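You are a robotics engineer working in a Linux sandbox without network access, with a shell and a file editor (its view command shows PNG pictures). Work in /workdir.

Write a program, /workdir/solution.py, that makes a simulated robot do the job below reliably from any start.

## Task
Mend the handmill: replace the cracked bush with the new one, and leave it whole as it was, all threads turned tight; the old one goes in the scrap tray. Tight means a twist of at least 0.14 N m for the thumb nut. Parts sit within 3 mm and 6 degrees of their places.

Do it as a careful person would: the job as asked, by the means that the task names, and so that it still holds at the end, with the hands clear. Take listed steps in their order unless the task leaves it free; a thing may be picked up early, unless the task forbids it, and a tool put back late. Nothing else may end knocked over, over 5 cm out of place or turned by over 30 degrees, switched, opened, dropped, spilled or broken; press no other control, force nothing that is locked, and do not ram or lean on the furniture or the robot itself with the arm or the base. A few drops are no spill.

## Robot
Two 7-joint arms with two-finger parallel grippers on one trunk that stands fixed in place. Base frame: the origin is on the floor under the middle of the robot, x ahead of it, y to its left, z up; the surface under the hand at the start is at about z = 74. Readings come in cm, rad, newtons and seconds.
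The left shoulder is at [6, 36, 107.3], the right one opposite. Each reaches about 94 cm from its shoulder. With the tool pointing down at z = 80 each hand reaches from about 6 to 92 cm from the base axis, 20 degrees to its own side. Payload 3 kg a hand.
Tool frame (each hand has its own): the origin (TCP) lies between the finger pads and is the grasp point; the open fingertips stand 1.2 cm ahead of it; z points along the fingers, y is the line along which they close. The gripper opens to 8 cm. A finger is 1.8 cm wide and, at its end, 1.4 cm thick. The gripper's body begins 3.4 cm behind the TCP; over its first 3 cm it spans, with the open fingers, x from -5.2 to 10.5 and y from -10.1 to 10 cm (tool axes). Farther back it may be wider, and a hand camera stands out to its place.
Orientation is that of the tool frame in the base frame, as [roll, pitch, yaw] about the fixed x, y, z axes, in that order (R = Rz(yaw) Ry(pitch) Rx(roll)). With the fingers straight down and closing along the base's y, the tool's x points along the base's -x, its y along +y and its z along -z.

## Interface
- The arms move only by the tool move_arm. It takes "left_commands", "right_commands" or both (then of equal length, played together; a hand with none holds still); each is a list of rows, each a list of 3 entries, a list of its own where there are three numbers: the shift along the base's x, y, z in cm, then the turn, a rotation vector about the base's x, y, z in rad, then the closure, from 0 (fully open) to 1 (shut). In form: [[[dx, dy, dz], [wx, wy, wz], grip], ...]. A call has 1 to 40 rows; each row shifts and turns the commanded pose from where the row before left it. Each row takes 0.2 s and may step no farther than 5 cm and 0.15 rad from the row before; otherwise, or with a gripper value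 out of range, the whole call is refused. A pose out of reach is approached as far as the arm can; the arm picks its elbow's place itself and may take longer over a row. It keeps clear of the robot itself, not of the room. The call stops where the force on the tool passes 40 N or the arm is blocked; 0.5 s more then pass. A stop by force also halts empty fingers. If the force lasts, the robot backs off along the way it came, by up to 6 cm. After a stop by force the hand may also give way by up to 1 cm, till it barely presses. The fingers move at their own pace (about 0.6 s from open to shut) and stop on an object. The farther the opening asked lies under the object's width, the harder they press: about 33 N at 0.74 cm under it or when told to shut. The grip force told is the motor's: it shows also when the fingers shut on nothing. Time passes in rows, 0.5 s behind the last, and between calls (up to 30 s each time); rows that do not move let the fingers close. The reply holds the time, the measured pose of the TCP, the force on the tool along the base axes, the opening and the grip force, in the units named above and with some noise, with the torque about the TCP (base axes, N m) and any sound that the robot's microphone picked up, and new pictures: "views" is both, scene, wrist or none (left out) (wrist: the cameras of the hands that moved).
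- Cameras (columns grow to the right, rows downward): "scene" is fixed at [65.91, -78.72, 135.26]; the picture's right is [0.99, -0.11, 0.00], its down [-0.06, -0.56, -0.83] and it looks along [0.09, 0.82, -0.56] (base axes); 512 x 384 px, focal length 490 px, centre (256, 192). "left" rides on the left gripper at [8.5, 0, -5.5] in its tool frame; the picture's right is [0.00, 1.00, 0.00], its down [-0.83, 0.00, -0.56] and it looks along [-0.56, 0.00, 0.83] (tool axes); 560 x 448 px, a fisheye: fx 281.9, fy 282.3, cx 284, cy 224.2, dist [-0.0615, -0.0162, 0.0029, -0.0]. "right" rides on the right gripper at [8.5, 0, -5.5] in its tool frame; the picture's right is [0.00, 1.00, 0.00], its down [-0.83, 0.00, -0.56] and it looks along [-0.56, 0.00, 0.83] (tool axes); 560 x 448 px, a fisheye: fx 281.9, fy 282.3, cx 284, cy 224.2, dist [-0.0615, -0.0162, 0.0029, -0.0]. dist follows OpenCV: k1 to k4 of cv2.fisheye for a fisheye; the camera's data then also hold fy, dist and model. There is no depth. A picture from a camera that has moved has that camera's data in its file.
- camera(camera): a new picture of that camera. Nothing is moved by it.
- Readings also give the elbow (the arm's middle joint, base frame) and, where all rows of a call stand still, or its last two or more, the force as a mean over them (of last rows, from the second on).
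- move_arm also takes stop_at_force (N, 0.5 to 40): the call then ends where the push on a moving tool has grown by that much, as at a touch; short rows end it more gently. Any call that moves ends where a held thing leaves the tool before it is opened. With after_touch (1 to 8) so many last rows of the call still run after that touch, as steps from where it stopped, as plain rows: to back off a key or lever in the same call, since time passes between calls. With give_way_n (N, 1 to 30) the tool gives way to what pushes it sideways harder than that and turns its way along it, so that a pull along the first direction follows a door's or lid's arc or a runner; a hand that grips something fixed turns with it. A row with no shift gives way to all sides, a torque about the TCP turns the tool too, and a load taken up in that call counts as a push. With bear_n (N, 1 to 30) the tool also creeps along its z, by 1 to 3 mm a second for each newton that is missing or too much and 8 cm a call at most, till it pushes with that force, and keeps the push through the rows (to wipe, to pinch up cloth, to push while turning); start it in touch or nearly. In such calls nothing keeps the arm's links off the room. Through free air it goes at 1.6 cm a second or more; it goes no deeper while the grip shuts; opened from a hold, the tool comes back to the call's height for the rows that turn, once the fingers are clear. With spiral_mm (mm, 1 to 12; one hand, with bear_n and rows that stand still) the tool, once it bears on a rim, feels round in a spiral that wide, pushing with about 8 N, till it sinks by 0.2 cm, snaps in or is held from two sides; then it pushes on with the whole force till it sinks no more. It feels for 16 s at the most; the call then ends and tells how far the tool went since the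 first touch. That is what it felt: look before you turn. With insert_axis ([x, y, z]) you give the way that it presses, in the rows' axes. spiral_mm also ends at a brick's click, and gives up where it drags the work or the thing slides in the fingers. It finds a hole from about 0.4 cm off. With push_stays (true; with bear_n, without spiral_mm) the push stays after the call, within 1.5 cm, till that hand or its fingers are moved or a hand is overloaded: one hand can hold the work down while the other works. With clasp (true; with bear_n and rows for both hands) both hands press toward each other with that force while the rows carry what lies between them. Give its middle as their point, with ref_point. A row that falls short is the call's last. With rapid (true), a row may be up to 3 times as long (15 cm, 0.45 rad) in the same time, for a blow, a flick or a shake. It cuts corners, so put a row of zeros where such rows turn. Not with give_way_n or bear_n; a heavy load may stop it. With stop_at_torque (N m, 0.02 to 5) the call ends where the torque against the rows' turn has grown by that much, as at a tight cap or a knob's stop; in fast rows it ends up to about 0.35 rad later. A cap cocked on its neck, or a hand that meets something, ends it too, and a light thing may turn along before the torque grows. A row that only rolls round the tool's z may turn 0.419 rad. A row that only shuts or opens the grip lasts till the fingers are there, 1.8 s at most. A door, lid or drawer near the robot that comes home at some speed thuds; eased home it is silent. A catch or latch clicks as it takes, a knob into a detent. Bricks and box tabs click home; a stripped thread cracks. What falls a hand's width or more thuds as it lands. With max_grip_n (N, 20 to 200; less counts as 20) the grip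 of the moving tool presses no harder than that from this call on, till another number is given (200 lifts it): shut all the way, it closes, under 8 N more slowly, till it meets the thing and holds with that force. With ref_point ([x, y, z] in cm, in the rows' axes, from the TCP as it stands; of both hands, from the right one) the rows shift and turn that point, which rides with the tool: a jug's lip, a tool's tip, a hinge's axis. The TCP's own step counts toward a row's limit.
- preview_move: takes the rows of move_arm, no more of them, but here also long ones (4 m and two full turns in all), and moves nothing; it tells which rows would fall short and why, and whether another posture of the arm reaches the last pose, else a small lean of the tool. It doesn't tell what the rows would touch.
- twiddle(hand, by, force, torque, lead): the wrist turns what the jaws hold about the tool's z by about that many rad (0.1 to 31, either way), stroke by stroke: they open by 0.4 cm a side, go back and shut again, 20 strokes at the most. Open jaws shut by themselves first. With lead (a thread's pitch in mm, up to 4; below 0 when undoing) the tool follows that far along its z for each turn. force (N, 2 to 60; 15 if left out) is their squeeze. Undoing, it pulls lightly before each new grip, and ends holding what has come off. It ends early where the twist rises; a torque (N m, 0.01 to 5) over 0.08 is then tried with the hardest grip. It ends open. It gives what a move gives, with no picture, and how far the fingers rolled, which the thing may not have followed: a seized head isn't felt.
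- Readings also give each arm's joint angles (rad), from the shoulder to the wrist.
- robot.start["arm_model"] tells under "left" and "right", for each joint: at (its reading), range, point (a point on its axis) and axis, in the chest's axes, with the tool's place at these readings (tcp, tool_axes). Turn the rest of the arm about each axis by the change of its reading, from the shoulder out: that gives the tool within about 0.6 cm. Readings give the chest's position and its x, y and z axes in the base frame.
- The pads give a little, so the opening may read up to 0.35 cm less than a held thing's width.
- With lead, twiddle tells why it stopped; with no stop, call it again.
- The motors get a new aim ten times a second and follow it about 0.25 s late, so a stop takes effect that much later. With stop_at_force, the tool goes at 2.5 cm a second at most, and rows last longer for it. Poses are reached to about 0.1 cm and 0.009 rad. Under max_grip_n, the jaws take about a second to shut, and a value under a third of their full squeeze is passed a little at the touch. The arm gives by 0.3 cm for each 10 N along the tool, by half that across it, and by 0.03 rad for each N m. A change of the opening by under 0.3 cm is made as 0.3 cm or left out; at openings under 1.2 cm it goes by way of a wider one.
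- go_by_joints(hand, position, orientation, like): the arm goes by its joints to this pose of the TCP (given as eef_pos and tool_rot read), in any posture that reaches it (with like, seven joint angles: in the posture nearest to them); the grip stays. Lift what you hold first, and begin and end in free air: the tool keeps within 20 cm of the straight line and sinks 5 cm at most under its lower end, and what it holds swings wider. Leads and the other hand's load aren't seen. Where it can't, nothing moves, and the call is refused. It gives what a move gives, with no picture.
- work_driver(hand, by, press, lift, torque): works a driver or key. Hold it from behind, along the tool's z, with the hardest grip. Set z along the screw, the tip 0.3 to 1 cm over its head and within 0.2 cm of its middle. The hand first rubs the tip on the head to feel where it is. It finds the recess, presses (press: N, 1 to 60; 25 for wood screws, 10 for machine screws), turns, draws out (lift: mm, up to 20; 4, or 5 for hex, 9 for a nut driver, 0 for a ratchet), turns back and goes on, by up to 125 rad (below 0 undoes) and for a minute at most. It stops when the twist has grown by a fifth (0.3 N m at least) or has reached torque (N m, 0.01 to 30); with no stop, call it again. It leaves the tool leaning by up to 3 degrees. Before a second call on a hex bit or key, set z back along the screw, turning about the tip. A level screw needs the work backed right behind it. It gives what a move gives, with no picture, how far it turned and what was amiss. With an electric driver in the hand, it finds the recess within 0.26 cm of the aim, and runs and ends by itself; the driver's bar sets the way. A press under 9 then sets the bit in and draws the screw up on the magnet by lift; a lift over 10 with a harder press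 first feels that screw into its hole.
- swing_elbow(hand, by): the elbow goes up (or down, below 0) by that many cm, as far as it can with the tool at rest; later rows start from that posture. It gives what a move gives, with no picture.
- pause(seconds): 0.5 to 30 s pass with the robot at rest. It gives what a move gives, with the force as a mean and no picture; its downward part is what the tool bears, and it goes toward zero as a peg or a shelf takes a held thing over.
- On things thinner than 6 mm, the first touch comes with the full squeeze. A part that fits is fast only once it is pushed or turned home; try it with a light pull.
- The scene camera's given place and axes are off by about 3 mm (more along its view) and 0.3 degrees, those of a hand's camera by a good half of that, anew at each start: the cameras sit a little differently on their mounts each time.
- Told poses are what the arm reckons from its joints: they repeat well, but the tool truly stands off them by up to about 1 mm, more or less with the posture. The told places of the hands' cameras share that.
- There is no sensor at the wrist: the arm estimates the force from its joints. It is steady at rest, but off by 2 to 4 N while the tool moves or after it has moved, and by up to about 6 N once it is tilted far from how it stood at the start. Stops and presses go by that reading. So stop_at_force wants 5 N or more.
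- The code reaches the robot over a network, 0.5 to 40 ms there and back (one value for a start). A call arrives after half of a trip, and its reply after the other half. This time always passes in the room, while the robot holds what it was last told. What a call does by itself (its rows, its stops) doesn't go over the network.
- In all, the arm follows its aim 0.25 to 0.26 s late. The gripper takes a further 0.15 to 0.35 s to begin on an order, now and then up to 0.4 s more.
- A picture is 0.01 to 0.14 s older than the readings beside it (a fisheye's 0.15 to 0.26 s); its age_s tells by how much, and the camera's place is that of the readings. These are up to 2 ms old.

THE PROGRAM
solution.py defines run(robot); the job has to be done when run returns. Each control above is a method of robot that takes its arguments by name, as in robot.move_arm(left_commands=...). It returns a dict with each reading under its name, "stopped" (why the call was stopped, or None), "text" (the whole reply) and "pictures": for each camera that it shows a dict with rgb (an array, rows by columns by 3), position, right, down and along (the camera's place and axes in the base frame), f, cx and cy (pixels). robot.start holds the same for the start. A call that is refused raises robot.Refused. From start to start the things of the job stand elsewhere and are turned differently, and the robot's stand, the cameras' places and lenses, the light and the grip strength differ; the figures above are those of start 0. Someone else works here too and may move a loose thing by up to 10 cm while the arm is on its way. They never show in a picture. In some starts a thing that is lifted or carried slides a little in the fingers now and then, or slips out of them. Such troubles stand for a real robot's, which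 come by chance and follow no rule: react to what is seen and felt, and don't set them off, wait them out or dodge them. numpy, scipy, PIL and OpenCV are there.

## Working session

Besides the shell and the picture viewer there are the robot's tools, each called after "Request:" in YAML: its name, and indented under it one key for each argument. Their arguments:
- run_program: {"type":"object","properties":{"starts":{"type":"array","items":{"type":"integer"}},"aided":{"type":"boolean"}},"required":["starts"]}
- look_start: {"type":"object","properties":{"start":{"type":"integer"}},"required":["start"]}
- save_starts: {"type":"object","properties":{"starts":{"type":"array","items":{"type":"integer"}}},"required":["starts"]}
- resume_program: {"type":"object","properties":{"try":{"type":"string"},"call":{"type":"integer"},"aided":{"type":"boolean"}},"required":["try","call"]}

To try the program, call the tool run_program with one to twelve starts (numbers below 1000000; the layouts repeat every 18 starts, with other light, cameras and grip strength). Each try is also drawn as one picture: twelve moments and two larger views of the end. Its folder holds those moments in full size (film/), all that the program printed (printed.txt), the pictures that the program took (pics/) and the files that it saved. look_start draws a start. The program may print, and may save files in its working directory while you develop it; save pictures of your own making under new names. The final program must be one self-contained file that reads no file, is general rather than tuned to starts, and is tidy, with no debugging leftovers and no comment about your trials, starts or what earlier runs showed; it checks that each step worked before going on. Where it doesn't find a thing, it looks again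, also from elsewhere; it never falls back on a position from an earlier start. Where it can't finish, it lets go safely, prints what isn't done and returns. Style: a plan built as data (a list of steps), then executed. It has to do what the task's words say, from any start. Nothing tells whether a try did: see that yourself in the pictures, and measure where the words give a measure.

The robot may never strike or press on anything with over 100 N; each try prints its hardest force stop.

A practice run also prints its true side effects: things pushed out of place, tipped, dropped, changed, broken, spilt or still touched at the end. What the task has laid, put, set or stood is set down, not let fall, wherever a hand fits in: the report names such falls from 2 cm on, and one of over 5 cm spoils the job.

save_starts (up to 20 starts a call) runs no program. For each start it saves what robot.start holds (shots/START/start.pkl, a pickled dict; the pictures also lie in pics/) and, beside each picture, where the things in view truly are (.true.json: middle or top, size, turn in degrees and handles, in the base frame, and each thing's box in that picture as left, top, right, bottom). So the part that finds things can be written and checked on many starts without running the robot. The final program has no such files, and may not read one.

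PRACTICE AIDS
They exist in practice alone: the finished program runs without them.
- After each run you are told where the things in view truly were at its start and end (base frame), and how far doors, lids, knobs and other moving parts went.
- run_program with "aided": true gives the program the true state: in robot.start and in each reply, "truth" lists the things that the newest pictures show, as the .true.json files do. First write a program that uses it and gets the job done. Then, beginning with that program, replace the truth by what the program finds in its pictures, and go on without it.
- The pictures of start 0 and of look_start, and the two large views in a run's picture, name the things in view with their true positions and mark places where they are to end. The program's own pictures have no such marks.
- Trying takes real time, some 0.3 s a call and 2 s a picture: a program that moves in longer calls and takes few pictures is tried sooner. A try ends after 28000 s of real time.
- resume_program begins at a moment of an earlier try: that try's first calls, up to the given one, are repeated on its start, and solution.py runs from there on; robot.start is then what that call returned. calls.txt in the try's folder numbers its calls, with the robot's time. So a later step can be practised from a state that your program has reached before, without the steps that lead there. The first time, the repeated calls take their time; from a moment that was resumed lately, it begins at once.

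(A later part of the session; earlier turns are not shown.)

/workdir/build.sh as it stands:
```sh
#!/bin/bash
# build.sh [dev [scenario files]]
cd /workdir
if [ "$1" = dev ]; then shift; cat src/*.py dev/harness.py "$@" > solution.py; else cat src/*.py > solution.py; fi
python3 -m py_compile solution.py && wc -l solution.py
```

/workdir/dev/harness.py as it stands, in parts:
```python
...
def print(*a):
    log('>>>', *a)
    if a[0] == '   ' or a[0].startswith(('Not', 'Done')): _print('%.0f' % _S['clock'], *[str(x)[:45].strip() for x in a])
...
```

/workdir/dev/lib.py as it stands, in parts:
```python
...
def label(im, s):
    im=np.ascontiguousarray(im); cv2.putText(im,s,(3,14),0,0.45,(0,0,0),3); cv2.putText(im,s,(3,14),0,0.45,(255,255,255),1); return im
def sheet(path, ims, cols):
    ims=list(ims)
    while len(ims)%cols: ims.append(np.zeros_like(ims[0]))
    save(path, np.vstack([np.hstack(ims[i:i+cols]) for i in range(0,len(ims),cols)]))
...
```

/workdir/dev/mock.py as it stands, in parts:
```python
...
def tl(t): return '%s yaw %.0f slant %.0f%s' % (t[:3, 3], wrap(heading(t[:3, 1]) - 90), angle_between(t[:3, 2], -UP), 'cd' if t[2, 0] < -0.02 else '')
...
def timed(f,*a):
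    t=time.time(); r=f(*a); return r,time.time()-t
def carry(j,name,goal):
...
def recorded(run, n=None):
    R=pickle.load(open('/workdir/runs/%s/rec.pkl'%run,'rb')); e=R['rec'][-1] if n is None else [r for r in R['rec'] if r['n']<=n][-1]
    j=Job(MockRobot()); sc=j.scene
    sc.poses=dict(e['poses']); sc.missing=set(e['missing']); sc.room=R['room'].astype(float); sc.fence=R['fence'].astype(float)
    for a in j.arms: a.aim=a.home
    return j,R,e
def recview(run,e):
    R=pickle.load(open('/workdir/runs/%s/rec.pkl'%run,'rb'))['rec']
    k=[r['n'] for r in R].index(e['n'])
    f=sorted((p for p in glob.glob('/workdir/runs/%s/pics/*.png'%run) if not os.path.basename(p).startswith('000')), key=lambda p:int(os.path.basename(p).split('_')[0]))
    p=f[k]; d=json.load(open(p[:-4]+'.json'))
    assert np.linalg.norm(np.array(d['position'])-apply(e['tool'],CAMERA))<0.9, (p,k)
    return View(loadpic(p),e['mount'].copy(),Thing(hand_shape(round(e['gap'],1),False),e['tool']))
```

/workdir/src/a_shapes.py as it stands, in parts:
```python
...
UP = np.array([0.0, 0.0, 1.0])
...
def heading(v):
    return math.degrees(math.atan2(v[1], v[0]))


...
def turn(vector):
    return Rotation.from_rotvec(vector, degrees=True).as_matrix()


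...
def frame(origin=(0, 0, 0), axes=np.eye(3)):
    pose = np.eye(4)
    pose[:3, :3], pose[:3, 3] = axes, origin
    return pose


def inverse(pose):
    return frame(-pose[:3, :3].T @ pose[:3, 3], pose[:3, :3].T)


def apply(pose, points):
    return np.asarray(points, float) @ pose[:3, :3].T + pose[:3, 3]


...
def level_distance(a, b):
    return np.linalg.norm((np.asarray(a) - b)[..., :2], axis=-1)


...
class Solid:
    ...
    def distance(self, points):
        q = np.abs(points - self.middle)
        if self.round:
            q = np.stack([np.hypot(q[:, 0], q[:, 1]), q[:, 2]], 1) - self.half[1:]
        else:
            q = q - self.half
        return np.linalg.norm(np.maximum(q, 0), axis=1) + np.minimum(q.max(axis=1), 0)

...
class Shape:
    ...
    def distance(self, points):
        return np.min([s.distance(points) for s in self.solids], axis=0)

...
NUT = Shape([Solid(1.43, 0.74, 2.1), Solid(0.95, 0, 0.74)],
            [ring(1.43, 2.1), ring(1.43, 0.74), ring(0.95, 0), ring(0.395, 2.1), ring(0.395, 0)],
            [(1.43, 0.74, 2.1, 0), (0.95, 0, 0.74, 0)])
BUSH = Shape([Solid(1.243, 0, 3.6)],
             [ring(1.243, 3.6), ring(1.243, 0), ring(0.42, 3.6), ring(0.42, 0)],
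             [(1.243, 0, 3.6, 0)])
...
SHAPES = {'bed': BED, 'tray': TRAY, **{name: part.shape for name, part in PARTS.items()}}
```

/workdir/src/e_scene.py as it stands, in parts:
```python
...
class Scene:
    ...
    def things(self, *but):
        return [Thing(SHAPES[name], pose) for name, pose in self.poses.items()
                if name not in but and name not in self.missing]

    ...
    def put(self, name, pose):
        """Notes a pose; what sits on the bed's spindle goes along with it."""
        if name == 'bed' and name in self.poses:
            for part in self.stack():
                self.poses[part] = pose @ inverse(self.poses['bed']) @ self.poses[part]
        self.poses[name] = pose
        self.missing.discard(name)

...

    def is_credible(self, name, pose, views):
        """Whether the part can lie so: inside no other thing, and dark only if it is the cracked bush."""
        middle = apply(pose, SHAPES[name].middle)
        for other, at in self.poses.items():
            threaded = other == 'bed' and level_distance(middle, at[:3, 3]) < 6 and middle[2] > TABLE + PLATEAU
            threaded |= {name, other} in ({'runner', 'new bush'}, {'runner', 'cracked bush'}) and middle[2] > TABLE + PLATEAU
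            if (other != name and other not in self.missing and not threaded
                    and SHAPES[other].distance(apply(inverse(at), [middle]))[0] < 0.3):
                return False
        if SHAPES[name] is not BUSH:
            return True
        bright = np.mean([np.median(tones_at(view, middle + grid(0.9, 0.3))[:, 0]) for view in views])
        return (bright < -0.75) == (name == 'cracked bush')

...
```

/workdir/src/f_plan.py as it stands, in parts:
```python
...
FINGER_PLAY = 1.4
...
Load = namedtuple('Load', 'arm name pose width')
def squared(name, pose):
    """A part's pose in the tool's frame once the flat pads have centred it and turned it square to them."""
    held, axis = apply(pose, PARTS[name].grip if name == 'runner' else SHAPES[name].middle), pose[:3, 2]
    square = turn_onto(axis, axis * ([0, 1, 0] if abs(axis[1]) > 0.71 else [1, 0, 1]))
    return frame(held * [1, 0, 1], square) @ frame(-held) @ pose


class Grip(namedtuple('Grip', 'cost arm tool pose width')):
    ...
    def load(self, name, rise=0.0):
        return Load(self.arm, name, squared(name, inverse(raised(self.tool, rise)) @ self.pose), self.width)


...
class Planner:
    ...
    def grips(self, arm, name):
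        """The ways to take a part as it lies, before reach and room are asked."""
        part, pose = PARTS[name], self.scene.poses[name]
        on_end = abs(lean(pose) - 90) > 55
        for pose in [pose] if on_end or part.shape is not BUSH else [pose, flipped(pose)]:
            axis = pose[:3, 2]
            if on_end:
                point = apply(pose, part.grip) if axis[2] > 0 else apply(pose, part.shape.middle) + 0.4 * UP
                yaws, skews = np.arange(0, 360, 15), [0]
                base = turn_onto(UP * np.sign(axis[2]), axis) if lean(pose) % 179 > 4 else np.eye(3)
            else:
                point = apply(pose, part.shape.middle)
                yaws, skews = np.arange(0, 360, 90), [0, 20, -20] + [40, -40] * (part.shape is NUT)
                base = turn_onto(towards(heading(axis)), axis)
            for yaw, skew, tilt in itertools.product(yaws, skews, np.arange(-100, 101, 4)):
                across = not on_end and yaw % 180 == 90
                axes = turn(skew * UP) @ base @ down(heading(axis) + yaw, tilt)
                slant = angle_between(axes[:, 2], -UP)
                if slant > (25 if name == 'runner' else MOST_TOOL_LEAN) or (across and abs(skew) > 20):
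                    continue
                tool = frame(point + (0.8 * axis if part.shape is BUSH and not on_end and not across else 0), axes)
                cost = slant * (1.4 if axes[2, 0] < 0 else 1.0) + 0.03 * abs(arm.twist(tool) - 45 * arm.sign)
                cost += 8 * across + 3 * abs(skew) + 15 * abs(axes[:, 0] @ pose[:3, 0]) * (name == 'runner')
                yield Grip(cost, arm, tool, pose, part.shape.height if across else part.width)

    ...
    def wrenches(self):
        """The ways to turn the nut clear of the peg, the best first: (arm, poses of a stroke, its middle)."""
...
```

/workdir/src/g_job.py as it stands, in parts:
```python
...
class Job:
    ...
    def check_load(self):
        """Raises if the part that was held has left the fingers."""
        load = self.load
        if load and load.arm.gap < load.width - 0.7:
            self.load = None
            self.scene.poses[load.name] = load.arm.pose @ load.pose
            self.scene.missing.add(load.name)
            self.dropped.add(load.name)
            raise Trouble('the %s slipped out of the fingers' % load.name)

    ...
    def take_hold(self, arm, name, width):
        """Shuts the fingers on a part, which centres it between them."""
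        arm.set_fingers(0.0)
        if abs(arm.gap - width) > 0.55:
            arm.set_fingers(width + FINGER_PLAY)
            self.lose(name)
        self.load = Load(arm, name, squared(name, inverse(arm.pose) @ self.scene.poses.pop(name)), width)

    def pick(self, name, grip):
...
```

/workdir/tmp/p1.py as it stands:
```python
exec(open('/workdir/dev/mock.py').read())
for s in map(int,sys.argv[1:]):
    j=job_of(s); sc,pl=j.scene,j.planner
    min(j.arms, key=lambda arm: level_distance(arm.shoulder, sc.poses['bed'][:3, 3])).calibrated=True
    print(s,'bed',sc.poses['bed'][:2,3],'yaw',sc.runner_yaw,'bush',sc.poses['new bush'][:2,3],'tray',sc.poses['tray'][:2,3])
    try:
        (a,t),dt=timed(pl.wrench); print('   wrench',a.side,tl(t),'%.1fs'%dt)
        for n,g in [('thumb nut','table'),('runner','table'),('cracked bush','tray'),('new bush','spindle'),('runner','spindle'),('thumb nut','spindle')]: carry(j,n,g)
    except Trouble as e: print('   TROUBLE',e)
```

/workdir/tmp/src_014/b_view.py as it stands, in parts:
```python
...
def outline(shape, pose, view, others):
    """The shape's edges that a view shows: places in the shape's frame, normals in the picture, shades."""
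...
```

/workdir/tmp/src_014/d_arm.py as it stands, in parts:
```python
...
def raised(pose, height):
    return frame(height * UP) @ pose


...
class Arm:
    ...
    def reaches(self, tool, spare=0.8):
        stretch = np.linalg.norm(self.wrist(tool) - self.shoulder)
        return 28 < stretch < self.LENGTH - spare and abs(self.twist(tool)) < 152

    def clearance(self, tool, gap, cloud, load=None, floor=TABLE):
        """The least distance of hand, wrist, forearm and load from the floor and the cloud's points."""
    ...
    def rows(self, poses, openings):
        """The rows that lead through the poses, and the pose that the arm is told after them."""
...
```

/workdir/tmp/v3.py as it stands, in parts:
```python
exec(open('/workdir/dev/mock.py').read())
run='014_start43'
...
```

```bash
cd /workdir && cat > dev/ed.py <<'E'
def edit(path, *pairs):
    s=open(path).read()
    for a,b in pairs:
        assert s.count(a)==1, (path, s.count(a), a[:70])
        s=s.replace(a,b)
    open(path,'w').write(s)
def between(path, a, b):
    s=open(path).read(); i=s.index(a); return s[i:s.index(b,i)]
E
python3 - <<'E'
exec(open('/workdir/dev/ed.py').read())
f='/workdir/src/e_scene.py'
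edit(f,(between(f,"    def is_credible","        if SHAPES[name] is not BUSH:"),
'''    def is_credible(self, name, pose, views):
        """Whether the part is well seen, lies inside no other thing, and is dark only if it is the cracked bush."""
        middle, others = apply(pose, SHAPES[name].middle), self.things(name)
        if sum(len(outline(SHAPES[name], pose, view, others)[0]) for view in views) < 40:
            return False
        if level_distance(middle, self.poses['bed'][:3, 3]) > 2 and any(
                shape.distance(apply(inverse(at), [middle]))[0] < 0.3 for shape, at in others):
            return False
'''))
edit('/workdir/tmp/p1.py',("(a,t),dt=timed(pl.wrench)","(a,_,t),dt=timed(next,pl.wrenches())"))
E
(python3 tmp/p1.py 18 19 21 23 > tmp/o1.txt &  python3 tmp/p3.py 1 10 nut > tmp/o2.txt; wait); cut -c1-170 tmp/o1.txt tmp/o2.txt
```

```text
18 bed [ 78.9 -14.7] yaw 114.0 bush [ 72.4 -31.6] tray [89.  16.6]
   wrench right [ 78.9  -14.7   86.25] yaw 114 slant 0 0.3s
   thumb nut->table right [ 78.9  -14.7   85.45] yaw -30 slant 0 | end [66.  3.] lean 0  yaw 33 slant 0 rows 17 15 top 93  t 1.0+0.7
   runner->table right [ 77.19 -10.86  87.2 ] yaw 30 slant 0 | end [ 60. -15.] lean 0  yaw 21 slant 0 rows 12 13 top 96  t 0.6+0.5
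   cracked bush->tray left [ 78.9 -14.7  82.2] yaw 150 slant 36 | end [89.  16.6] lean 0  yaw -148 slant 36 rows 33 18 top 90  t 7.2+0.2
   new bush->spindle right [ 72.4 -31.6  77.2] yaw 0 slant 0 | end [ 78.9 -14.7] lean 0  yaw 16 slant 0 rows 16 13 top 90  t 0.4+0.1
   runner->spindle right [ 58.9  -10.95  82.2 ] yaw 15 slant 0 | end [ 78.9 -14.7] lean 0  yaw 24 slant 0 rows 10 14 top 96  t 0.5+0.2
   thumb nut->spindle right [66.    3.   75.55] yaw 30 slant 0 | end [ 78.9 -14.7] lean 0  yaw -29 slant 0 rows 12 16 top 93  t 0.6+0.5
19 bed [ 81.  -11.9] yaw 62.0 bush [ 58.2 -12.3] tray [70.2  7. ]
   wrench right [ 81.   -11.9   86.25] yaw 62 slant 0 0.3s
   thumb nut->table right [ 81.  -11.9  85.6] yaw 30 slant 0 | end [ 64. -27.] lean 0  yaw 9 slant 0 rows 18 15 top 90  t 1.2+0.2
   runner->table right [82.97 -8.19 87.2 ] yaw -15 slant 8cd | end [ 78. -39.] lean 0  yaw -2 slant 8cd rows 14 16 top 96  t 0.5+0.5
   cracked bush->tray right [ 81.  -11.9  82.2] yaw 15 slant 0 | end [70.2  7. ] lean 0  yaw 34 slant 0 rows 10 14 top 90  t 0.4+0.1
   new bush->spindle right [ 58.2 -12.3  77.2] yaw 30 slant 0 | end [ 81.  -11.9] lean 0  yaw 18 slant 0 rows 11 15 top 91  t 0.5+0.2
   runner->spindle right [ 79.11 -34.95  82.2 ] yaw -2 slant 8cd | end [ 81.  -11.9] lean 0  yaw -15 slant 8cd rows 10 17 top 96  t 1.0+0.2
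   thumb nut->spindle right [ 64.   -27.    75.55] yaw 15 slant 0 | end [ 81.  -11.9] lean 0  yaw 33 slant 0 rows 14 16 top 93  t 0.4+0.3
21 bed [80.  -6.7] yaw 113.0 bush [ 79.9 -29.2] tray [86.1 17.4]
   wrench right [80.   -6.7  86.25] yaw 113 slant 0 0.3s
   thumb nut->table right [80.   -6.7  85.45] yaw -30 slant 0 | end [ 58. -11.] lean 0  yaw 26 slant 0 rows 19 15 top 93  t 0.7+0.4
   runner->table right [78.36 -2.83 87.2 ] yaw 30 slant 0 | end [60. 11.] lean 0  yaw 41 slant 0 rows 13 16 top 96  t 0.8+0.4
   cracked bush->tray left [80.  -6.7 82.2] yaw -30 slant 20cd | end [86.1 17.4] lean 0  yaw -13 slant 20cd rows 21 15 top 90  t 2.5+0.1
   new bush->spindle right [ 79.9 -29.2  77.2] yaw 0 slant 0 | end [80.  -6.7] lean 0  yaw 22 slant 0 rows 18 15 top 91  t 0.3+0.1
   runner->spindle right [57.65 14.48 82.2 ] yaw 30 slant 0 | end [80.  -6.7] lean 0  yaw 19 slant 0 rows 12 17 top 96  t 0.5+0.1
   thumb nut->spindle right [ 58.   -11.    75.55] yaw 30 slant 0 | end [80.  -6.7] lean 0  yaw -38 slant 0 rows 13 16 top 93  t 0.5+0.3
23 bed [64.3  5.1] yaw 54.0 bush [80.7  4.8] tray [78.  24.3]
   wrench left [64.3   5.1  86.25] yaw 49 slant 0 0.3s
   thumb nut->table left [64.3   5.1  85.45] yaw -90 slant 0 | end [62. 35.] lean 0  yaw -1 slant 0 rows 17 18 top 93  t 0.8+0.3
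   runner->table left [66.77  8.5  87.2 ] yaw -30 slant 0 | end [ 62. -15.] lean 0  yaw -42 slant 0 rows 14 14 top 96  t 0.6+0.5
   cracked bush->tray left [64.3  5.1 82.2] yaw -30 slant 0 | end [78.  24.3] lean 0  yaw -9 slant 0 rows 9 14 top 90  t 0.8+0.1
   new bush->spindle left [80.7  4.8 77.2] yaw -30 slant 8cd | end [64.3  5.1] lean 0  yaw -28 slant 8cd rows 10 13 top 90  t 0.3+0.2
   runner->spindle left [ 65.14 -12.21  82.2 ] yaw -45 slant 0 | end [64.3  5.1] lean 0  yaw -33 slant 0 rows 9 14 top 96  t 0.5+0.3
   thumb nut->spindle left [62.   35.   75.55] yaw 0 slant 0 | end [64.3  5.1] lean 0  yaw 17 slant 0 rows 14 18 top 93  t 0.7+0.7
24 thumb nut r 15 at [81. 12.] slant 90 yaw 342
   thumb nut->table left [80.56 11.7  75.58] yaw 2 slant 0 | end [79.42 41.1 ] lean 90  yaw -176 slant 0 rows 21 30 top 88  t 7.2+0.5
   thumb nut->table left [78.   41.   75.73] yaw 4 slant 24cd | end [78.03 40.61] lean 16  yaw -86 slant 50 rows 33 20 top 80  t 0.6+0.6
   thumb nut->spindle left [78.   41.   75.55] yaw 3 slant 0 | end [71.3 -0.1] lean 0  yaw 16 slant 0 rows 22 23 top 93  t 0.4+0.7
35 thumb nut r 7 at [ 62. -17.] slant 56 yaw 242
   NO GRIP thumb nut spindle 20.3s
21 thumb nut r 7 at [73. -9.] slant 180 yaw 288
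   thumb nut->table right [73.34 -8.85 80.48] yaw 18 slant 32cd | end [ 59.36 -22.66] lean 100  yaw 14 slant 48 rows 19 17 top 87  t 5.5+0.3
   thumb nut->table right [ 58.   -23.    75.73] yaw 14 slant 24cd | end [ 58.38 -22.91] lean 16  yaw 14 slant 50 rows 18 14 top 80  t 0.8+0.3
   thumb nut->spindle right [ 58.   -23.    75.55] yaw 16 slant 0 | end [80.  -6.7] lean 0  yaw -38 slant 0 rows 15 17 top 93  t 0.4+0.3
23 thumb nut r 7 at [64. -2.] slant 56 yaw 361
   NO GRIP thumb nut spindle 23.7s
34 thumb nut r 15 at [ 80. -19.] slant 90 yaw 109
   thumb nut->table right [ 79.99 -18.56  75.43] yaw 109 slant 0 | end [ 77.41 -26.82] lean 90  yaw -173 slant 0 rows 21 15 top 79  t 3.2+0.3
   thumb nut->table right [ 76.   -27.    75.73] yaw 7 slant 24cd | end [ 76.15 -27.36] lean 16  yaw -68 slant 50 rows 33 19 top 80  t 0.6+0.9
   thumb nut->spindle right [ 76.   -27.    75.55] yaw -0 slant 0 | end [76.4 -4. ] lean 0  yaw 39 slant 0 rows 20 16 top 93  t 0.4+0.6
21 thumb nut r 11 at [87.  2.] slant 56 yaw 145
   NO GRIP thumb nut spindle 0.1s
34 thumb nut r 12 at [ 76. -16.] slant 56 yaw 101
   thumb nut->table right [ 76.43 -16.    75.88] yaw 61 slant 6 | end [ 75.61 -27.05] lean 16  yaw 7 slant 27cd rows 20 14 top 81  t 5.8+0.3
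   thumb nut->spindle right [ 76.   -27.    75.55] yaw 5 slant 0 | end [76.4 -4. ] lean 0  yaw 39 slant 0 rows 12 16 top 93  t 0.5+0.3
21 thumb nut r 11 at [91. -8.] slant 90 yaw 346
   NO GRIP thumb nut spindle 0.1s
19 thumb nut r 7 at [80. -5.] slant 180 yaw 190
   thumb nut->table left [79.82 -5.   80.48] yaw -80 slant 32cd | end [51.09  0.13] lean 100  yaw -39 slant 48 rows 22 20 top 92  t 20.3+0.6
   thumb nut->table left [50.    1.   75.73] yaw -39 slant 24cd | end [52.31  0.76] lean 16  yaw -37 slant 50 rows 18 14 top 80  t 1.5+0.4
   thumb nut->spindle right [52.    1.   75.55] yaw 38 slant 0 | end [ 81.  -11.9] lean 0  yaw 33 slant 0 rows 20 19 top 93  t 0.9+0.3
27 thumb nut r 7 at [ 82. -13.] slant 180 yaw 439
   NO GRIP thumb nut spindle 13.2s
```

```bash
cd /workdir && cat > tmp/p4.py <<'E'
exec(open('/workdir/dev/mock.py').read())
for run,c,ln,hd in (('014_start51',[79.97,-18.29,79.48],40.5,-104),('014_start36',[73.35,-6.13,75.4],52,135)):
    j,R,e=recorded(run); sc,pl=j.scene,j.planner
    ax=turn(hd*UP)@turn([0,ln,0]); sc.put('thumb nut',frame(np.array(c)-ax@[0,0,1.05],ax))
    print(run,sc.poses['bed'][:3,3],heading(sc.poses['runner'][:3,0]))
    carry(j,'thumb nut','spindle')
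    j,R,e=recorded(run); sc,pl=j.scene,j.planner; sc.put('thumb nut',frame(np.array(c)-ax@[0,0,1.05],ax))
    cloud=sc.cloud('thumb nut'); rows=[]
    for a in j.arms:
        for g in pl.grips(a,'thumb nut'):
            if a.reaches(g.tool): rows.append((max(a.clearance(raised(g.tool,l),g.width+FINGER_PLAY,cloud) for l in (0,.3,.6,.9)),a.side,tl(g.tool),g.cost))
    print(len(rows)); [print('  ',r) for r in sorted(rows,reverse=True)[:4]]
E
python3 tmp/p4.py
```

```text
014_start51 [ 83.03 -12.17  74.  ] 25.60410716843552
   thumb nut->table right [ 79.91 -18.52  80.21] yaw 76 slant 1 | end [ 68. -29.] lean 0  yaw 6 slant 42 rows 18 16 top 87  t 1.5+0.4
   thumb nut->spindle right [ 68.   -29.    75.55] yaw 6 slant 4cd | end [ 83.03 -12.17] lean 0  yaw 17 slant 4cd rows 15 16 top 93  t 0.5+0.3
162
   (np.float64(0.6029048558853914), 'right', '[ 79.91 -18.52  79.76] yaw 56 slant 6cd', np.float64(70.38089390721338))
   (np.float64(0.5887750185634762), 'right', '[ 79.91 -18.52  79.76] yaw 56 slant 10cd', np.float64(75.98089390721341))
   (np.float64(0.5708416681583571), 'right', '[ 79.91 -18.52  79.76] yaw 56 slant 2cd', np.float64(64.78089390721337))
   (np.float64(0.5470668282438429), 'right', '[ 79.91 -18.52  79.76] yaw 56 slant 15cd', np.float64(81.58089390721344))
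014_start36 [ 78.93 -14.7   74.  ] 112.44049757858446
   thumb nut->table left [73.14 -5.92 76.08] yaw -65 slant 22cd | end [68.  5.] lean 0  yaw -57 slant 28 rows 23 12 top 82  t 4.0+0.4
   thumb nut->spindle right [68.    5.   75.55] yaw 33 slant 0 | end [ 78.93 -14.7 ] lean 0  yaw -44 slant 0 rows 22 19 top 93  t 0.6+0.5
357
   (np.float64(0.38521559754867574), 'right', '[73.14 -5.92 75.63] yaw -65 slant 10cd', np.float64(76.67388033817477))
   (np.float64(0.38521559754867574), 'left', '[73.14 -5.92 75.63] yaw -65 slant 10cd', np.float64(74.99059462817269))
   (np.float64(0.3300848540544322), 'right', '[73.14 -5.92 75.63] yaw -65 slant 14cd', np.float64(82.27388033817476))
   (np.float64(0.3300848540544322), 'left', '[73.14 -5.92 75.63] yaw -65 slant 14cd', np.float64(80.59059462817268))
```

```bash
cd /workdir && grep -B1 -h "slipped" runs/013_start*/log.txt | cut -c1-330 | grep -v "^--"; grep -B2 -h "slipped" runs/014_start49/log.txt | cut -c1-250 | tail -4
```

```text
 223.9 #70      mv r 29  [83.06, -8.13, 95.92] F [-1.1, 0.4, -0.9] Tz -0.22 gap 0.0 stopped in row 3 (right hand): the held thing left the tool; the commanded pose is now the measured  
 223.9 #70 >>>     the runner slipped out of the fingers
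 281.4 #111      mv r 23  [81.64, -20.59, 80.25] F [0.6, -0.8, 1.3] Tz 0.12 gap 0.0 stopped in row 8 (right hand): the held thing left the tool; the commanded pose is now the measured  
 281.4 #111 >>>     the new bush slipped out of the fingers
 448.1 #230      mv r 6  [58.17, -21.21, 79.48] F [2.6, 0.1, 0.6] Tz -0.19 gap 0.0 stopped in row 6 (right hand): the held thing left the tool; the commanded pose is now the measured  
 448.1 #230 >>>     the new bush slipped out of the fingers
 673.2 #400      mv r 5 {'stop_at_force': 7.0} [55.2, -21.31, 78.35] F [1.2, -0.8, 1.0] Tz -0.03 gap 0.0 stopped in row 3 (right hand): the held thing left the tool; the commanded pose is now the measured  
 673.2 #400 >>>     the new bush slipped out of the fingers
--
1050.2 #931 route right to [56.01 17.01 81.21] yaw 47 slant 0 top 81.2 
1051.8 #932      mv r 6  [55.94, 16.98, 81.22] F [0.6, 1.6, 1.5] Tz 0.19 gap 0.0 stopped in row 6 (right hand): the held thing left the tool; the commanded pose is now the measured  
1051.8 #932 >>>     the cracked bush slipped out of the fingers
```

```bash
cd /workdir && python3 - <<'E'
exec(open('/workdir/dev/ed.py').read())
edit('src/f_plan.py',
("[0, 20, -20] + [40, -40] * (part.shape is NUT)","range(-80, 81, 20) if part.shape is NUT else (0, 20, -20)"))
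edit('src/g_job.py',
("load.arm.gap < load.width - 0.7:","load.arm.gap < 1.3:"),
("        if abs(arm.gap - width) > 0.55:","        if abs(arm.gap - width) > 0.75:"),
("        self.load = Load(arm, name, squared(name, inverse(arm.pose) @ self.scene.poses.pop(name)), width)\n",
 "        pose = squared(name, inverse(arm.pose) @ self.scene.poses.pop(name))\n        self.load = Load(arm, name, pose, max(width, arm.gap))\n"))
E
./build.sh dev dev/drops.py
```

```text
1753 solution.py
```

Request:
run_program:
  starts: [36,37,39,43,47,49,51,59,60,63,64,68]
  aided: true

```text
start 36: the program ran to its end; ended at 632 s after 159 calls; force stops 0; side effects: quern old bush was dropped, not set down; picture: runs/015_start36/film.png
truly, at the start (base frame, cm): bed stone middle [78.9, -14.7, 79.6], turned -36.0 degrees; new bush middle [72.4, -31.6, 75.8], turned 96.0 degrees; runner stone middle [78.9, -14.7, 84.5], turned 114.0 degrees; thumb nut middle [78.9, -14.7, 84.9], turned -36.0 degrees; cracked bush middle [78.9, -14.7, 80.8], turned -36.0 degrees; scrap tray top [89.0, 16.6, 74.4], turned -59.0 degrees; scrap tray middle [89.0, 16.6, 75.1], turned -59.0 degrees
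truly, at the end (base frame, cm): bed stone middle [78.9, -14.7, 79.6], turned -36.0 degrees; new bush middle [72.4, -31.6, 75.8], turned 96.0 degrees; runner stone middle [60.0, -14.9, 79.4], turned 105.0 degrees; thumb nut middle [66.1, 3.0, 75.0], turned -22.0 degrees; cracked bush middle [82.3, -4.0, 75.8], turned -30.0 degrees; scrap tray top [89.0, 16.6, 74.4], turned -59.0 degrees
202  the thumb nut slipped out of the fingers
312  the cracked bush slipped out of the fingers
348  no hand can take the cracked bush
394  no hand can take the cracked bush
436  no hand can take the cracked bush
478  no hand can take the cracked bush
520  no hand can take the cracked bush
562  no hand can take the cracked bush
604  no hand can take the cracked bush
632 Not done: put the cracked bush in the scrap tray; put t

start 37: the program ran to its end; ended at 831 s after 333 calls; force stops 0; side effects: none; picture: runs/015_start37/film.png
truly, at the start (base frame, cm): bed stone middle [81.0, -11.9, 79.6], turned -88.0 degrees; new bush middle [58.2, -12.2, 75.8], turned 137.0 degrees; runner stone middle [81.0, -11.8, 84.5], turned 62.0 degrees; thumb nut middle [81.0, -11.9, 84.9], turned -88.0 degrees; cracked bush middle [81.0, -11.9, 80.8], turned -88.0 degrees; scrap tray top [70.2, 7.1, 74.4], turned -92.0 degrees; scrap tray middle [70.2, 7.1, 75.1], turned -92.0 degrees
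truly, at the end (base frame, cm): bed stone middle [80.9, -11.8, 79.6], turned -88.0 degrees; new bush middle [80.9, -11.9, 80.8], turned 130.0 degrees; runner stone middle [81.0, -11.9, 84.5], turned 61.0 degrees; thumb nut middle [80.9, -11.8, 84.9], turned 139.0 degrees; cracked bush middle [70.1, 7.0, 76.2], turned -80.0 degrees; scrap tray top [70.2, 7.1, 74.4], turned -92.0 degrees
289  the new bush slipped out of the fingers
346  the new bush slipped out of the fingers
419  the runner is not where it was
464  the runner slipped out of the fingers
543  the thumb nut slipped out of the fingers
587  the thumb nut slipped out of the fingers
831 Done: the handmill is mended.

start 39: the program ran to its end; ended at 1069 s after 398 calls; force stops 0; side effects: quern nut on the floor; picture: runs/015_start39/film.png
truly, at the start (base frame, cm): bed stone middle [80.0, -6.7, 79.6], turned -37.0 degrees; new bush middle [79.9, -29.2, 75.8], turned 115.0 degrees; runner stone middle [80.0, -6.7, 84.5], turned 113.0 degrees; thumb nut middle [80.0, -6.7, 84.9], turned -37.0 degrees; cracked bush middle [80.0, -6.7, 80.8], turned -37.0 degrees; scrap tray top [86.1, 17.4, 74.4], turned -70.0 degrees
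truly, at the end (base frame, cm): bed stone middle [80.0, -6.7, 79.6], turned -37.0 degrees; new bush middle [80.0, -6.7, 80.8], turned 80.0 degrees; runner stone middle [80.0, -6.8, 84.5], turned 113.0 degrees; thumb nut middle [24.3, 80.3, 1.5], turned 30.0 degrees; cracked bush middle [86.3, 17.5, 76.2], turned -20.0 degrees; scrap tray top [86.1, 17.4, 74.4], turned -70.0 degrees
305  the new bush slipped out of the fingers
344  the new bush is not where it was
386  the new bush slipped out of the fingers
495  the thumb nut slipped out of the fingers
553  the thumb nut slipped out of the fingers
728  the thumb nut is nowhere to be seen
864  the thumb nut is nowhere to be seen
997  the thumb nut is nowhere to be seen
1061  the left hand was stopped on its way: the arm
1062  the left hand was stopped on its way: the arm
1064  the left hand was stopped on its way: the arm
1070 Not done: put the thumb nut back and turn it tight; tak

start 43: the program ran to its end; ended at 1149 s after 606 calls; force stops 0; side effects: none; picture: runs/015_start43/film.png
truly, at the start (base frame, cm): bed stone middle [76.7, -5.9, 79.6], turned -126.0 degrees; new bush middle [78.1, -22.3, 75.8], turned 40.0 degrees; runner stone middle [76.7, -5.9, 84.5], turned 24.0 degrees; thumb nut middle [76.7, -5.9, 84.9], turned -126.0 degrees; cracked bush middle [76.7, -5.9, 80.8], turned -126.0 degrees; scrap tray top [90.3, 16.1, 74.4], turned -58.0 degrees
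truly, at the end (base frame, cm): bed stone middle [77.4, -5.8, 79.6], turned -128.0 degrees; new bush middle [77.4, -5.9, 80.8], turned 53.0 degrees; runner stone middle [77.4, -5.9, 84.5], turned 23.0 degrees; thumb nut middle [77.4, -5.8, 84.9], turned 5.0 degrees; cracked bush middle [89.4, 17.8, 76.2], turned -153.0 degrees; scrap tray top [90.3, 16.1, 74.4], turned -58.0 degrees
192  the thumb nut slipped out of the fingers
336  the cracked bush slipped out of the fingers
721  the runner does not go onto the spindle
722  the right hand was stopped on its way: the ar
727  the runner slipped out of the fingers
771  the runner slipped out of the fingers
860  the thumb nut slipped out of the fingers
902  the thumb nut slipped out of the fingers
1149 Done: the handmill is mended.

start 47: the program ran to its end; ended at 930 s after 381 calls; force stops 0; side effects: none; picture: runs/015_start47/film.png
truly, at the start (base frame, cm): bed stone middle [74.6, -5.8, 79.6], turned -79.0 degrees; new bush middle [60.1, -25.6, 75.8], turned 116.0 degrees; runner stone middle [74.6, -5.8, 84.5], turned 71.0 degrees; thumb nut middle [74.6, -5.8, 84.9], turned -79.0 degrees; cracked bush middle [74.6, -5.8, 80.8], turned -79.0 degrees; scrap tray top [79.2, 15.3, 74.4], turned -115.0 degrees; scrap tray middle [79.2, 15.3, 75.1], turned -115.0 degrees
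truly, at the end (base frame, cm): bed stone middle [74.4, -5.7, 79.6], turned -79.0 degrees; new bush middle [74.5, -5.8, 80.8], turned 125.0 degrees; runner stone middle [74.4, -5.8, 84.5], turned 70.0 degrees; thumb nut middle [74.4, -5.7, 84.9], turned 22.0 degrees; cracked bush middle [79.4, 15.1, 76.2], turned -63.0 degrees; scrap tray top [79.2, 15.3, 74.4], turned -115.0 degrees
197  the thumb nut slipped out of the fingers
243  the runner slipped out of the fingers
297  the runner slipped out of the fingers
473  the new bush is not where it was
515  the new bush slipped out of the fingers
560  the new bush slipped out of the fingers
695  the thumb nut slipped out of the fingers
930 Done: the handmill is mended.

start 49: the program ran to its end; ended at 726 s after 292 calls; force stops 0; side effects: none; picture: runs/015_start49/film.png
truly, at the start (base frame, cm): bed stone middle [72.3, -15.6, 79.6], turned -83.0 degrees; new bush middle [63.9, -35.0, 75.8], turned 105.0 degrees; runner stone middle [72.3, -15.6, 84.5], turned 67.0 degrees; thumb nut middle [72.3, -15.6, 84.9], turned -83.0 degrees; cracked bush middle [72.3, -15.6, 80.8], turned -83.0 degrees; scrap tray top [81.3, 6.8, 74.4], turned -103.0 degrees; scrap tray middle [81.3, 6.8, 75.1], turned -103.0 degrees
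truly, at the end (base frame, cm): bed stone middle [72.3, -15.6, 79.6], turned -83.0 degrees; new bush middle [72.3, -15.6, 80.8], turned 130.0 degrees; runner stone middle [72.3, -15.5, 84.5], turned 67.0 degrees; thumb nut middle [72.3, -15.6, 84.9], turned 76.0 degrees; cracked bush middle [80.9, 4.8, 76.2], turned 81.0 degrees; scrap tray top [81.3, 6.8, 74.4], turned -103.0 degrees
195  the thumb nut slipped out of the fingers
259  the thumb nut slipped out of the fingers
368  the new bush slipped out of the fingers
466  the thumb nut slipped out of the fingers
726 Done: the handmill is mended.

start 51: the program ran to its end; ended at 1781 s after 555 calls; force stops 0; side effects: quern old bush was dropped, not set down; picture: runs/015_start51/film.png
truly, at the start (base frame, cm): bed stone middle [82.9, -12.2, 79.6], turned -123.0 degrees; new bush middle [60.0, -13.4, 75.8], turned 45.0 degrees; runner stone middle [82.9, -12.2, 84.5], turned 27.0 degrees; thumb nut middle [82.9, -12.2, 84.9], turned -123.0 degrees; scrap tray top [71.8, 14.1, 74.4], turned -85.0 degrees; scrap tray middle [71.8, 14.1, 75.1], turned -85.0 degrees
truly, at the end (base frame, cm): bed stone middle [82.9, -12.3, 79.6], turned -123.0 degrees; new bush middle [67.9, -9.9, 75.8], turned 47.0 degrees; runner stone middle [79.0, -31.3, 79.4], turned -103.0 degrees; thumb nut middle [67.9, -29.1, 75.0], turned -38.0 degrees; cracked bush middle [80.1, -6.3, 79.8], turned -170.0 degrees; scrap tray top [71.8, 14.1, 74.4], turned -85.0 degrees
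291  the runner slipped out of the fingers
336  the cracked bush slipped out of the fingers
545  the cracked bush is not where it was
799  the cracked bush is not where it was
999  the cracked bush is nowhere to be seen
1182  the cracked bush is nowhere to be seen
1358  the cracked bush is nowhere to be seen
1573  the cracked bush is not where it was
1772  the cracked bush is nowhere to be seen
1781 Not done: put the cracked bush in the scrap tray; put t

start 59: the program ran to its end; ended at 1937 s after 512 calls; force stops 0; side effects: none; picture: runs/015_start59/film.png
truly, at the start (base frame, cm): bed stone middle [64.3, 5.1, 79.6], turned -96.0 degrees; new bush middle [80.7, 4.8, 75.8], turned 137.0 degrees; runner stone middle [64.3, 5.2, 84.5], turned 54.0 degrees; thumb nut middle [64.3, 5.1, 84.9], turned -96.0 degrees; cracked bush middle [64.3, 5.1, 80.8], turned -96.0 degrees; scrap tray top [78.0, 24.3, 74.4], turned -78.0 degrees; scrap tray middle [78.0, 24.3, 75.1], turned -78.0 degrees
truly, at the end (base frame, cm): bed stone middle [64.3, 5.2, 79.6], turned -96.0 degrees; new bush middle [80.7, 4.8, 75.8], turned 137.0 degrees; runner stone middle [64.3, 5.2, 84.5], turned 53.0 degrees; thumb nut middle [18.1, 0.2, 6.0], turned 69.0 degrees; cracked bush middle [64.3, 5.2, 80.8], turned -96.0 degrees; scrap tray top [78.0, 24.3, 74.4], turned -78.0 degrees
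202  the thumb nut slipped out of the fingers
363  the thumb nut slipped out of the fingers
704  the thumb nut is not where it was
1025  the thumb nut is not where it was
1316  the thumb nut is nowhere to be seen
1602  no hand can take the thumb nut
1693  the thumb nut is not where it was
1924  no hand can take the thumb nut
1937 Not done: lay the thumb nut aside; lift off the runner;

start 60: the program ran to its end; ended at 803 s after 344 calls; force stops 0; side effects: none; picture: runs/015_start60/film.png
truly, at the start (base frame, cm): bed stone middle [71.3, -0.1, 79.6], turned -107.0 degrees; new bush middle [74.1, -19.0, 75.8], turned -119.0 degrees; runner stone middle [71.3, -0.1, 84.5], turned 43.0 degrees; thumb nut middle [71.3, -0.1, 84.9], turned -107.0 degrees; cracked bush middle [71.3, -0.1, 80.8], turned -107.0 degrees; scrap tray top [68.9, 23.5, 74.4], turned -61.0 degrees; scrap tray middle [68.9, 23.5, 75.1], turned -61.0 degrees
truly, at the end (base frame, cm): bed stone middle [71.3, -0.1, 79.6], turned -108.0 degrees; new bush middle [71.3, -0.2, 80.8], turned -106.0 degrees; runner stone middle [71.4, -0.2, 84.5], turned 42.0 degrees; thumb nut middle [71.3, -0.1, 84.9], turned -14.0 degrees; cracked bush middle [68.8, 23.5, 76.2], turned -36.0 degrees; scrap tray top [68.9, 23.5, 74.4], turned -61.0 degrees
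195  the thumb nut slipped out of the fingers
297  the cracked bush slipped out of the fingers
342  the cracked bush slipped out of the fingers
444  the runner slipped out of the fingers
529  the thumb nut slipped out of the fingers
803 Done: the handmill is mended.

start 63: the program ran to its end; ended at 1490 s after 473 calls; force stops 0; side effects: none; picture: runs/015_start63/film.png
truly, at the start (base frame, cm): bed stone middle [75.6, -11.3, 79.6], turned -111.0 degrees; new bush middle [82.9, -28.3, 75.8], turned -155.0 degrees; runner stone middle [75.6, -11.3, 84.5], turned 39.0 degrees; thumb nut middle [75.6, -11.3, 84.9], turned -111.0 degrees; cracked bush middle [75.6, -11.3, 80.8], turned -111.0 degrees; scrap tray top [80.4, 16.6, 74.4], turned -85.0 degrees; scrap tray middle [80.4, 16.6, 75.1], turned -85.0 degrees
truly, at the end (base frame, cm): bed stone middle [75.6, -11.3, 79.6], turned -111.0 degrees; new bush middle [82.9, -28.3, 75.8], turned -155.0 degrees; runner stone middle [55.1, 4.4, 76.2], turned 70.0 degrees; thumb nut middle [63.8, -31.1, 75.0], turned -39.0 degrees; cracked bush middle [75.6, -11.3, 80.8], turned -111.0 degrees; scrap tray top [80.4, 16.6, 74.4], turned -85.0 degrees
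222  the runner slipped out of the fingers
432  the runner is nowhere to be seen
638  the runner is nowhere to be seen
822  the runner is nowhere to be seen
1006  the runner is nowhere to be seen
1214  the runner is nowhere to be seen
1422  the runner is nowhere to be seen
1483  the left hand was stopped on its way: the arm
1490 Not done: lift off the runner; put the cracked bush in

start 64: the program ran to its end; ended at 2318 s after 728 calls; force stops 0; side effects: none; picture: runs/015_start64/film.png
truly, at the start (base frame, cm): bed stone middle [67.8, -0.4, 79.6], turned -119.0 degrees; new bush middle [87.4, 6.9, 75.8], turned 152.0 degrees; runner stone middle [67.8, -0.4, 84.5], turned 31.0 degrees; thumb nut middle [67.8, -0.4, 84.9], turned -119.0 degrees; cracked bush middle [67.8, -0.4, 80.8], turned -119.0 degrees; scrap tray top [71.8, 20.4, 74.4], turned -74.0 degrees; scrap tray middle [71.8, 20.4, 75.1], turned -74.0 degrees
truly, at the end (base frame, cm): bed stone middle [67.8, -0.4, 79.6], turned -119.0 degrees; new bush middle [67.7, -0.4, 80.8], turned -86.0 degrees; runner stone middle [77.3, -22.5, 76.2], turned 23.0 degrees; thumb nut middle [65.2, -15.0, 75.0], turned -11.0 degrees; cracked bush middle [71.7, 20.4, 76.2], turned -102.0 degrees; scrap tray top [71.8, 20.4, 74.4], turned -74.0 degrees
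437  the thumb nut slipped out of the fingers
568  the new bush slipped out of the fingers
654  the runner slipped out of the fingers
915  the runner is nowhere to be seen
1164  the runner is nowhere to be seen
1420  the runner is nowhere to be seen
1674  the runner is nowhere to be seen
1938  the runner is nowhere to be seen
2121  the left hand was stopped on its way: the arm
2313  the left hand was stopped on its way: the arm
2318 Not done: put the runner back; put the thumb nut back a

start 68: the program ran to its end; ended at 1667 s after 564 calls; force stops 0; side effects: none; picture: runs/015_start68/film.png
truly, at the start (base frame, cm): bed stone middle [75.9, -8.8, 79.6], turned -76.0 degrees; new bush middle [85.8, -30.1, 75.8], turned 127.0 degrees; runner stone middle [75.9, -8.8, 84.5], turned 74.0 degrees; thumb nut middle [75.9, -8.8, 84.9], turned -76.0 degrees; cracked bush middle [75.9, -8.8, 80.8], turned -76.0 degrees; scrap tray top [69.3, 19.9, 74.4], turned -106.0 degrees; scrap tray middle [69.3, 19.9, 75.1], turned -106.0 degrees
truly, at the end (base frame, cm): bed stone middle [75.9, -8.8, 79.6], turned -76.0 degrees; new bush middle [75.8, -8.8, 80.8], turned 144.0 degrees; runner stone middle [52.3, -2.0, 76.2], turned 88.0 degrees; thumb nut middle [65.9, -29.0, 75.0], turned -44.0 degrees; cracked bush middle [68.8, 17.9, 76.2], turned 99.0 degrees; scrap tray top [69.3, 19.9, 74.4], turned -106.0 degrees
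312  the runner slipped out of the fingers
359  the runner slipped out of the fingers
568  the runner is nowhere to be seen
774  the runner is nowhere to be seen
1010  the runner is nowhere to be seen
1219  the runner is nowhere to be seen
1424  the runner is nowhere to be seen
1658  the runner is nowhere to be seen
1667 Not done: put the runner back; put the thumb nut back a
```

```bash
cd /workdir; for s in 63 64 68; do grep -B3 "INJECTED drop runner" runs/015_start$s/log.txt | cut -c1-170; grep "put_down runner" runs/015_start$s/log.txt; done; cat > tmp/v4.py <<'E'
exec(open('/workdir/dev/mock.py').read())
ims=[]
for a in sys.argv[1:]:
    run,n=a.split(':'); R=pickle.load(open('runs/%s/rec.pkl'%run,'rb'))['rec']
    for e in [e for e in R if e['n']>=int(n)][:3]:
        v=recview(run,e); ims.append(label(cv2.resize(v.rgb.astype(np.uint8),(420,336)),'%s %d %s'%(run,e['n'],e['side'])))
sheet('tmp/v4.png',ims,3)
E
```

```text
 220.2 #56      mv r 11  [65.73, 4.45, 90.91] F [0.2, -1.3, 0.4] Tz 0.08 gap 3.05  
 221.3 #57      mv r 3  [65.79, 4.39, 95.45] F [-0.1, -1.1, -1.0] Tz 0.02 gap 3.05  
 222.5 #58      mv r 1  [65.79, 4.39, 95.49] F [-0.2, -1.2, -1.2] Tz -0.11 gap 0.0  
 222.5 #58 INJECTED drop runner [67.18 -1.39 83.69] off axis 13.0
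 217.1 #55 put_down runner table [60.  9. 74.] lean 0
 651.4 #207      mv r 16  [72.06, -0.01, 95.54] F [-0.6, -0.6, 1.0] Tz -0.15 gap 3.07  
 652.5 #208      mv r 3  [72.04, 0.01, 100.01] F [-1.8, -0.3, -1.3] Tz -0.07 gap 3.07  
 653.6 #209      mv r 1  [72.03, 0.02, 100.02] F [-1.9, -0.2, -1.3] Tz -0.08 gap 0.0  
 653.6 #209 INJECTED drop runner [69.11 -3.4  87.55] off axis 3.2
 482.2 #120 put_down runner table [ 84. -23.  74.] lean 0
 647.5 #206 put_down runner spindle [67.75 -0.48 79.1 ] lean 1
 309.6 #113      mv r 7  [63.22, 0.67, 90.66] F [-0.3, -1.4, -0.2] Tz 0.17 gap 3.04  
 310.7 #114      mv r 3  [63.3, 0.65, 95.14] F [0.1, 0.1, 0.0] Tz 0.05 gap 3.04  
 311.8 #115      mv r 1  [63.29, 0.65, 95.17] F [0.6, -0.1, 1.3] Tz 0.06 gap 0.0  
 311.8 #115 INJECTED drop runner [62.69 -2.51 81.17] off axis 14.6
--
 357.0 #135      mv r 11  [73.21, -3.18, 95.4] F [-0.2, -2.0, 0.9] Tz 0.21 gap 3.04  
 358.1 #136      mv r 3  [73.22, -3.2, 99.9] F [0.8, -0.9, -1.7] Tz 0.11 gap 3.04  
 359.4 #137      mv r 1  [73.23, -3.19, 99.92] F [0.7, -0.7, -1.4] Tz 0.1 gap 0.0  
 359.4 #137 INJECTED drop runner [71.12 -6.56 87.42] off axis 5.2
 213.8 #56 put_down runner table [56.  1. 74.] lean 0
 307.4 #112 put_down runner spindle [75.88 -8.65 79.04] lean 0
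 354.0 #134 put_down runner spindle [75.89 -8.65 79.03] lean 0
```

```bash
cd /workdir && python3 tmp/v4.py 015_start63:58 015_start64:209 015_start68:137
```

```text
(no output)
```

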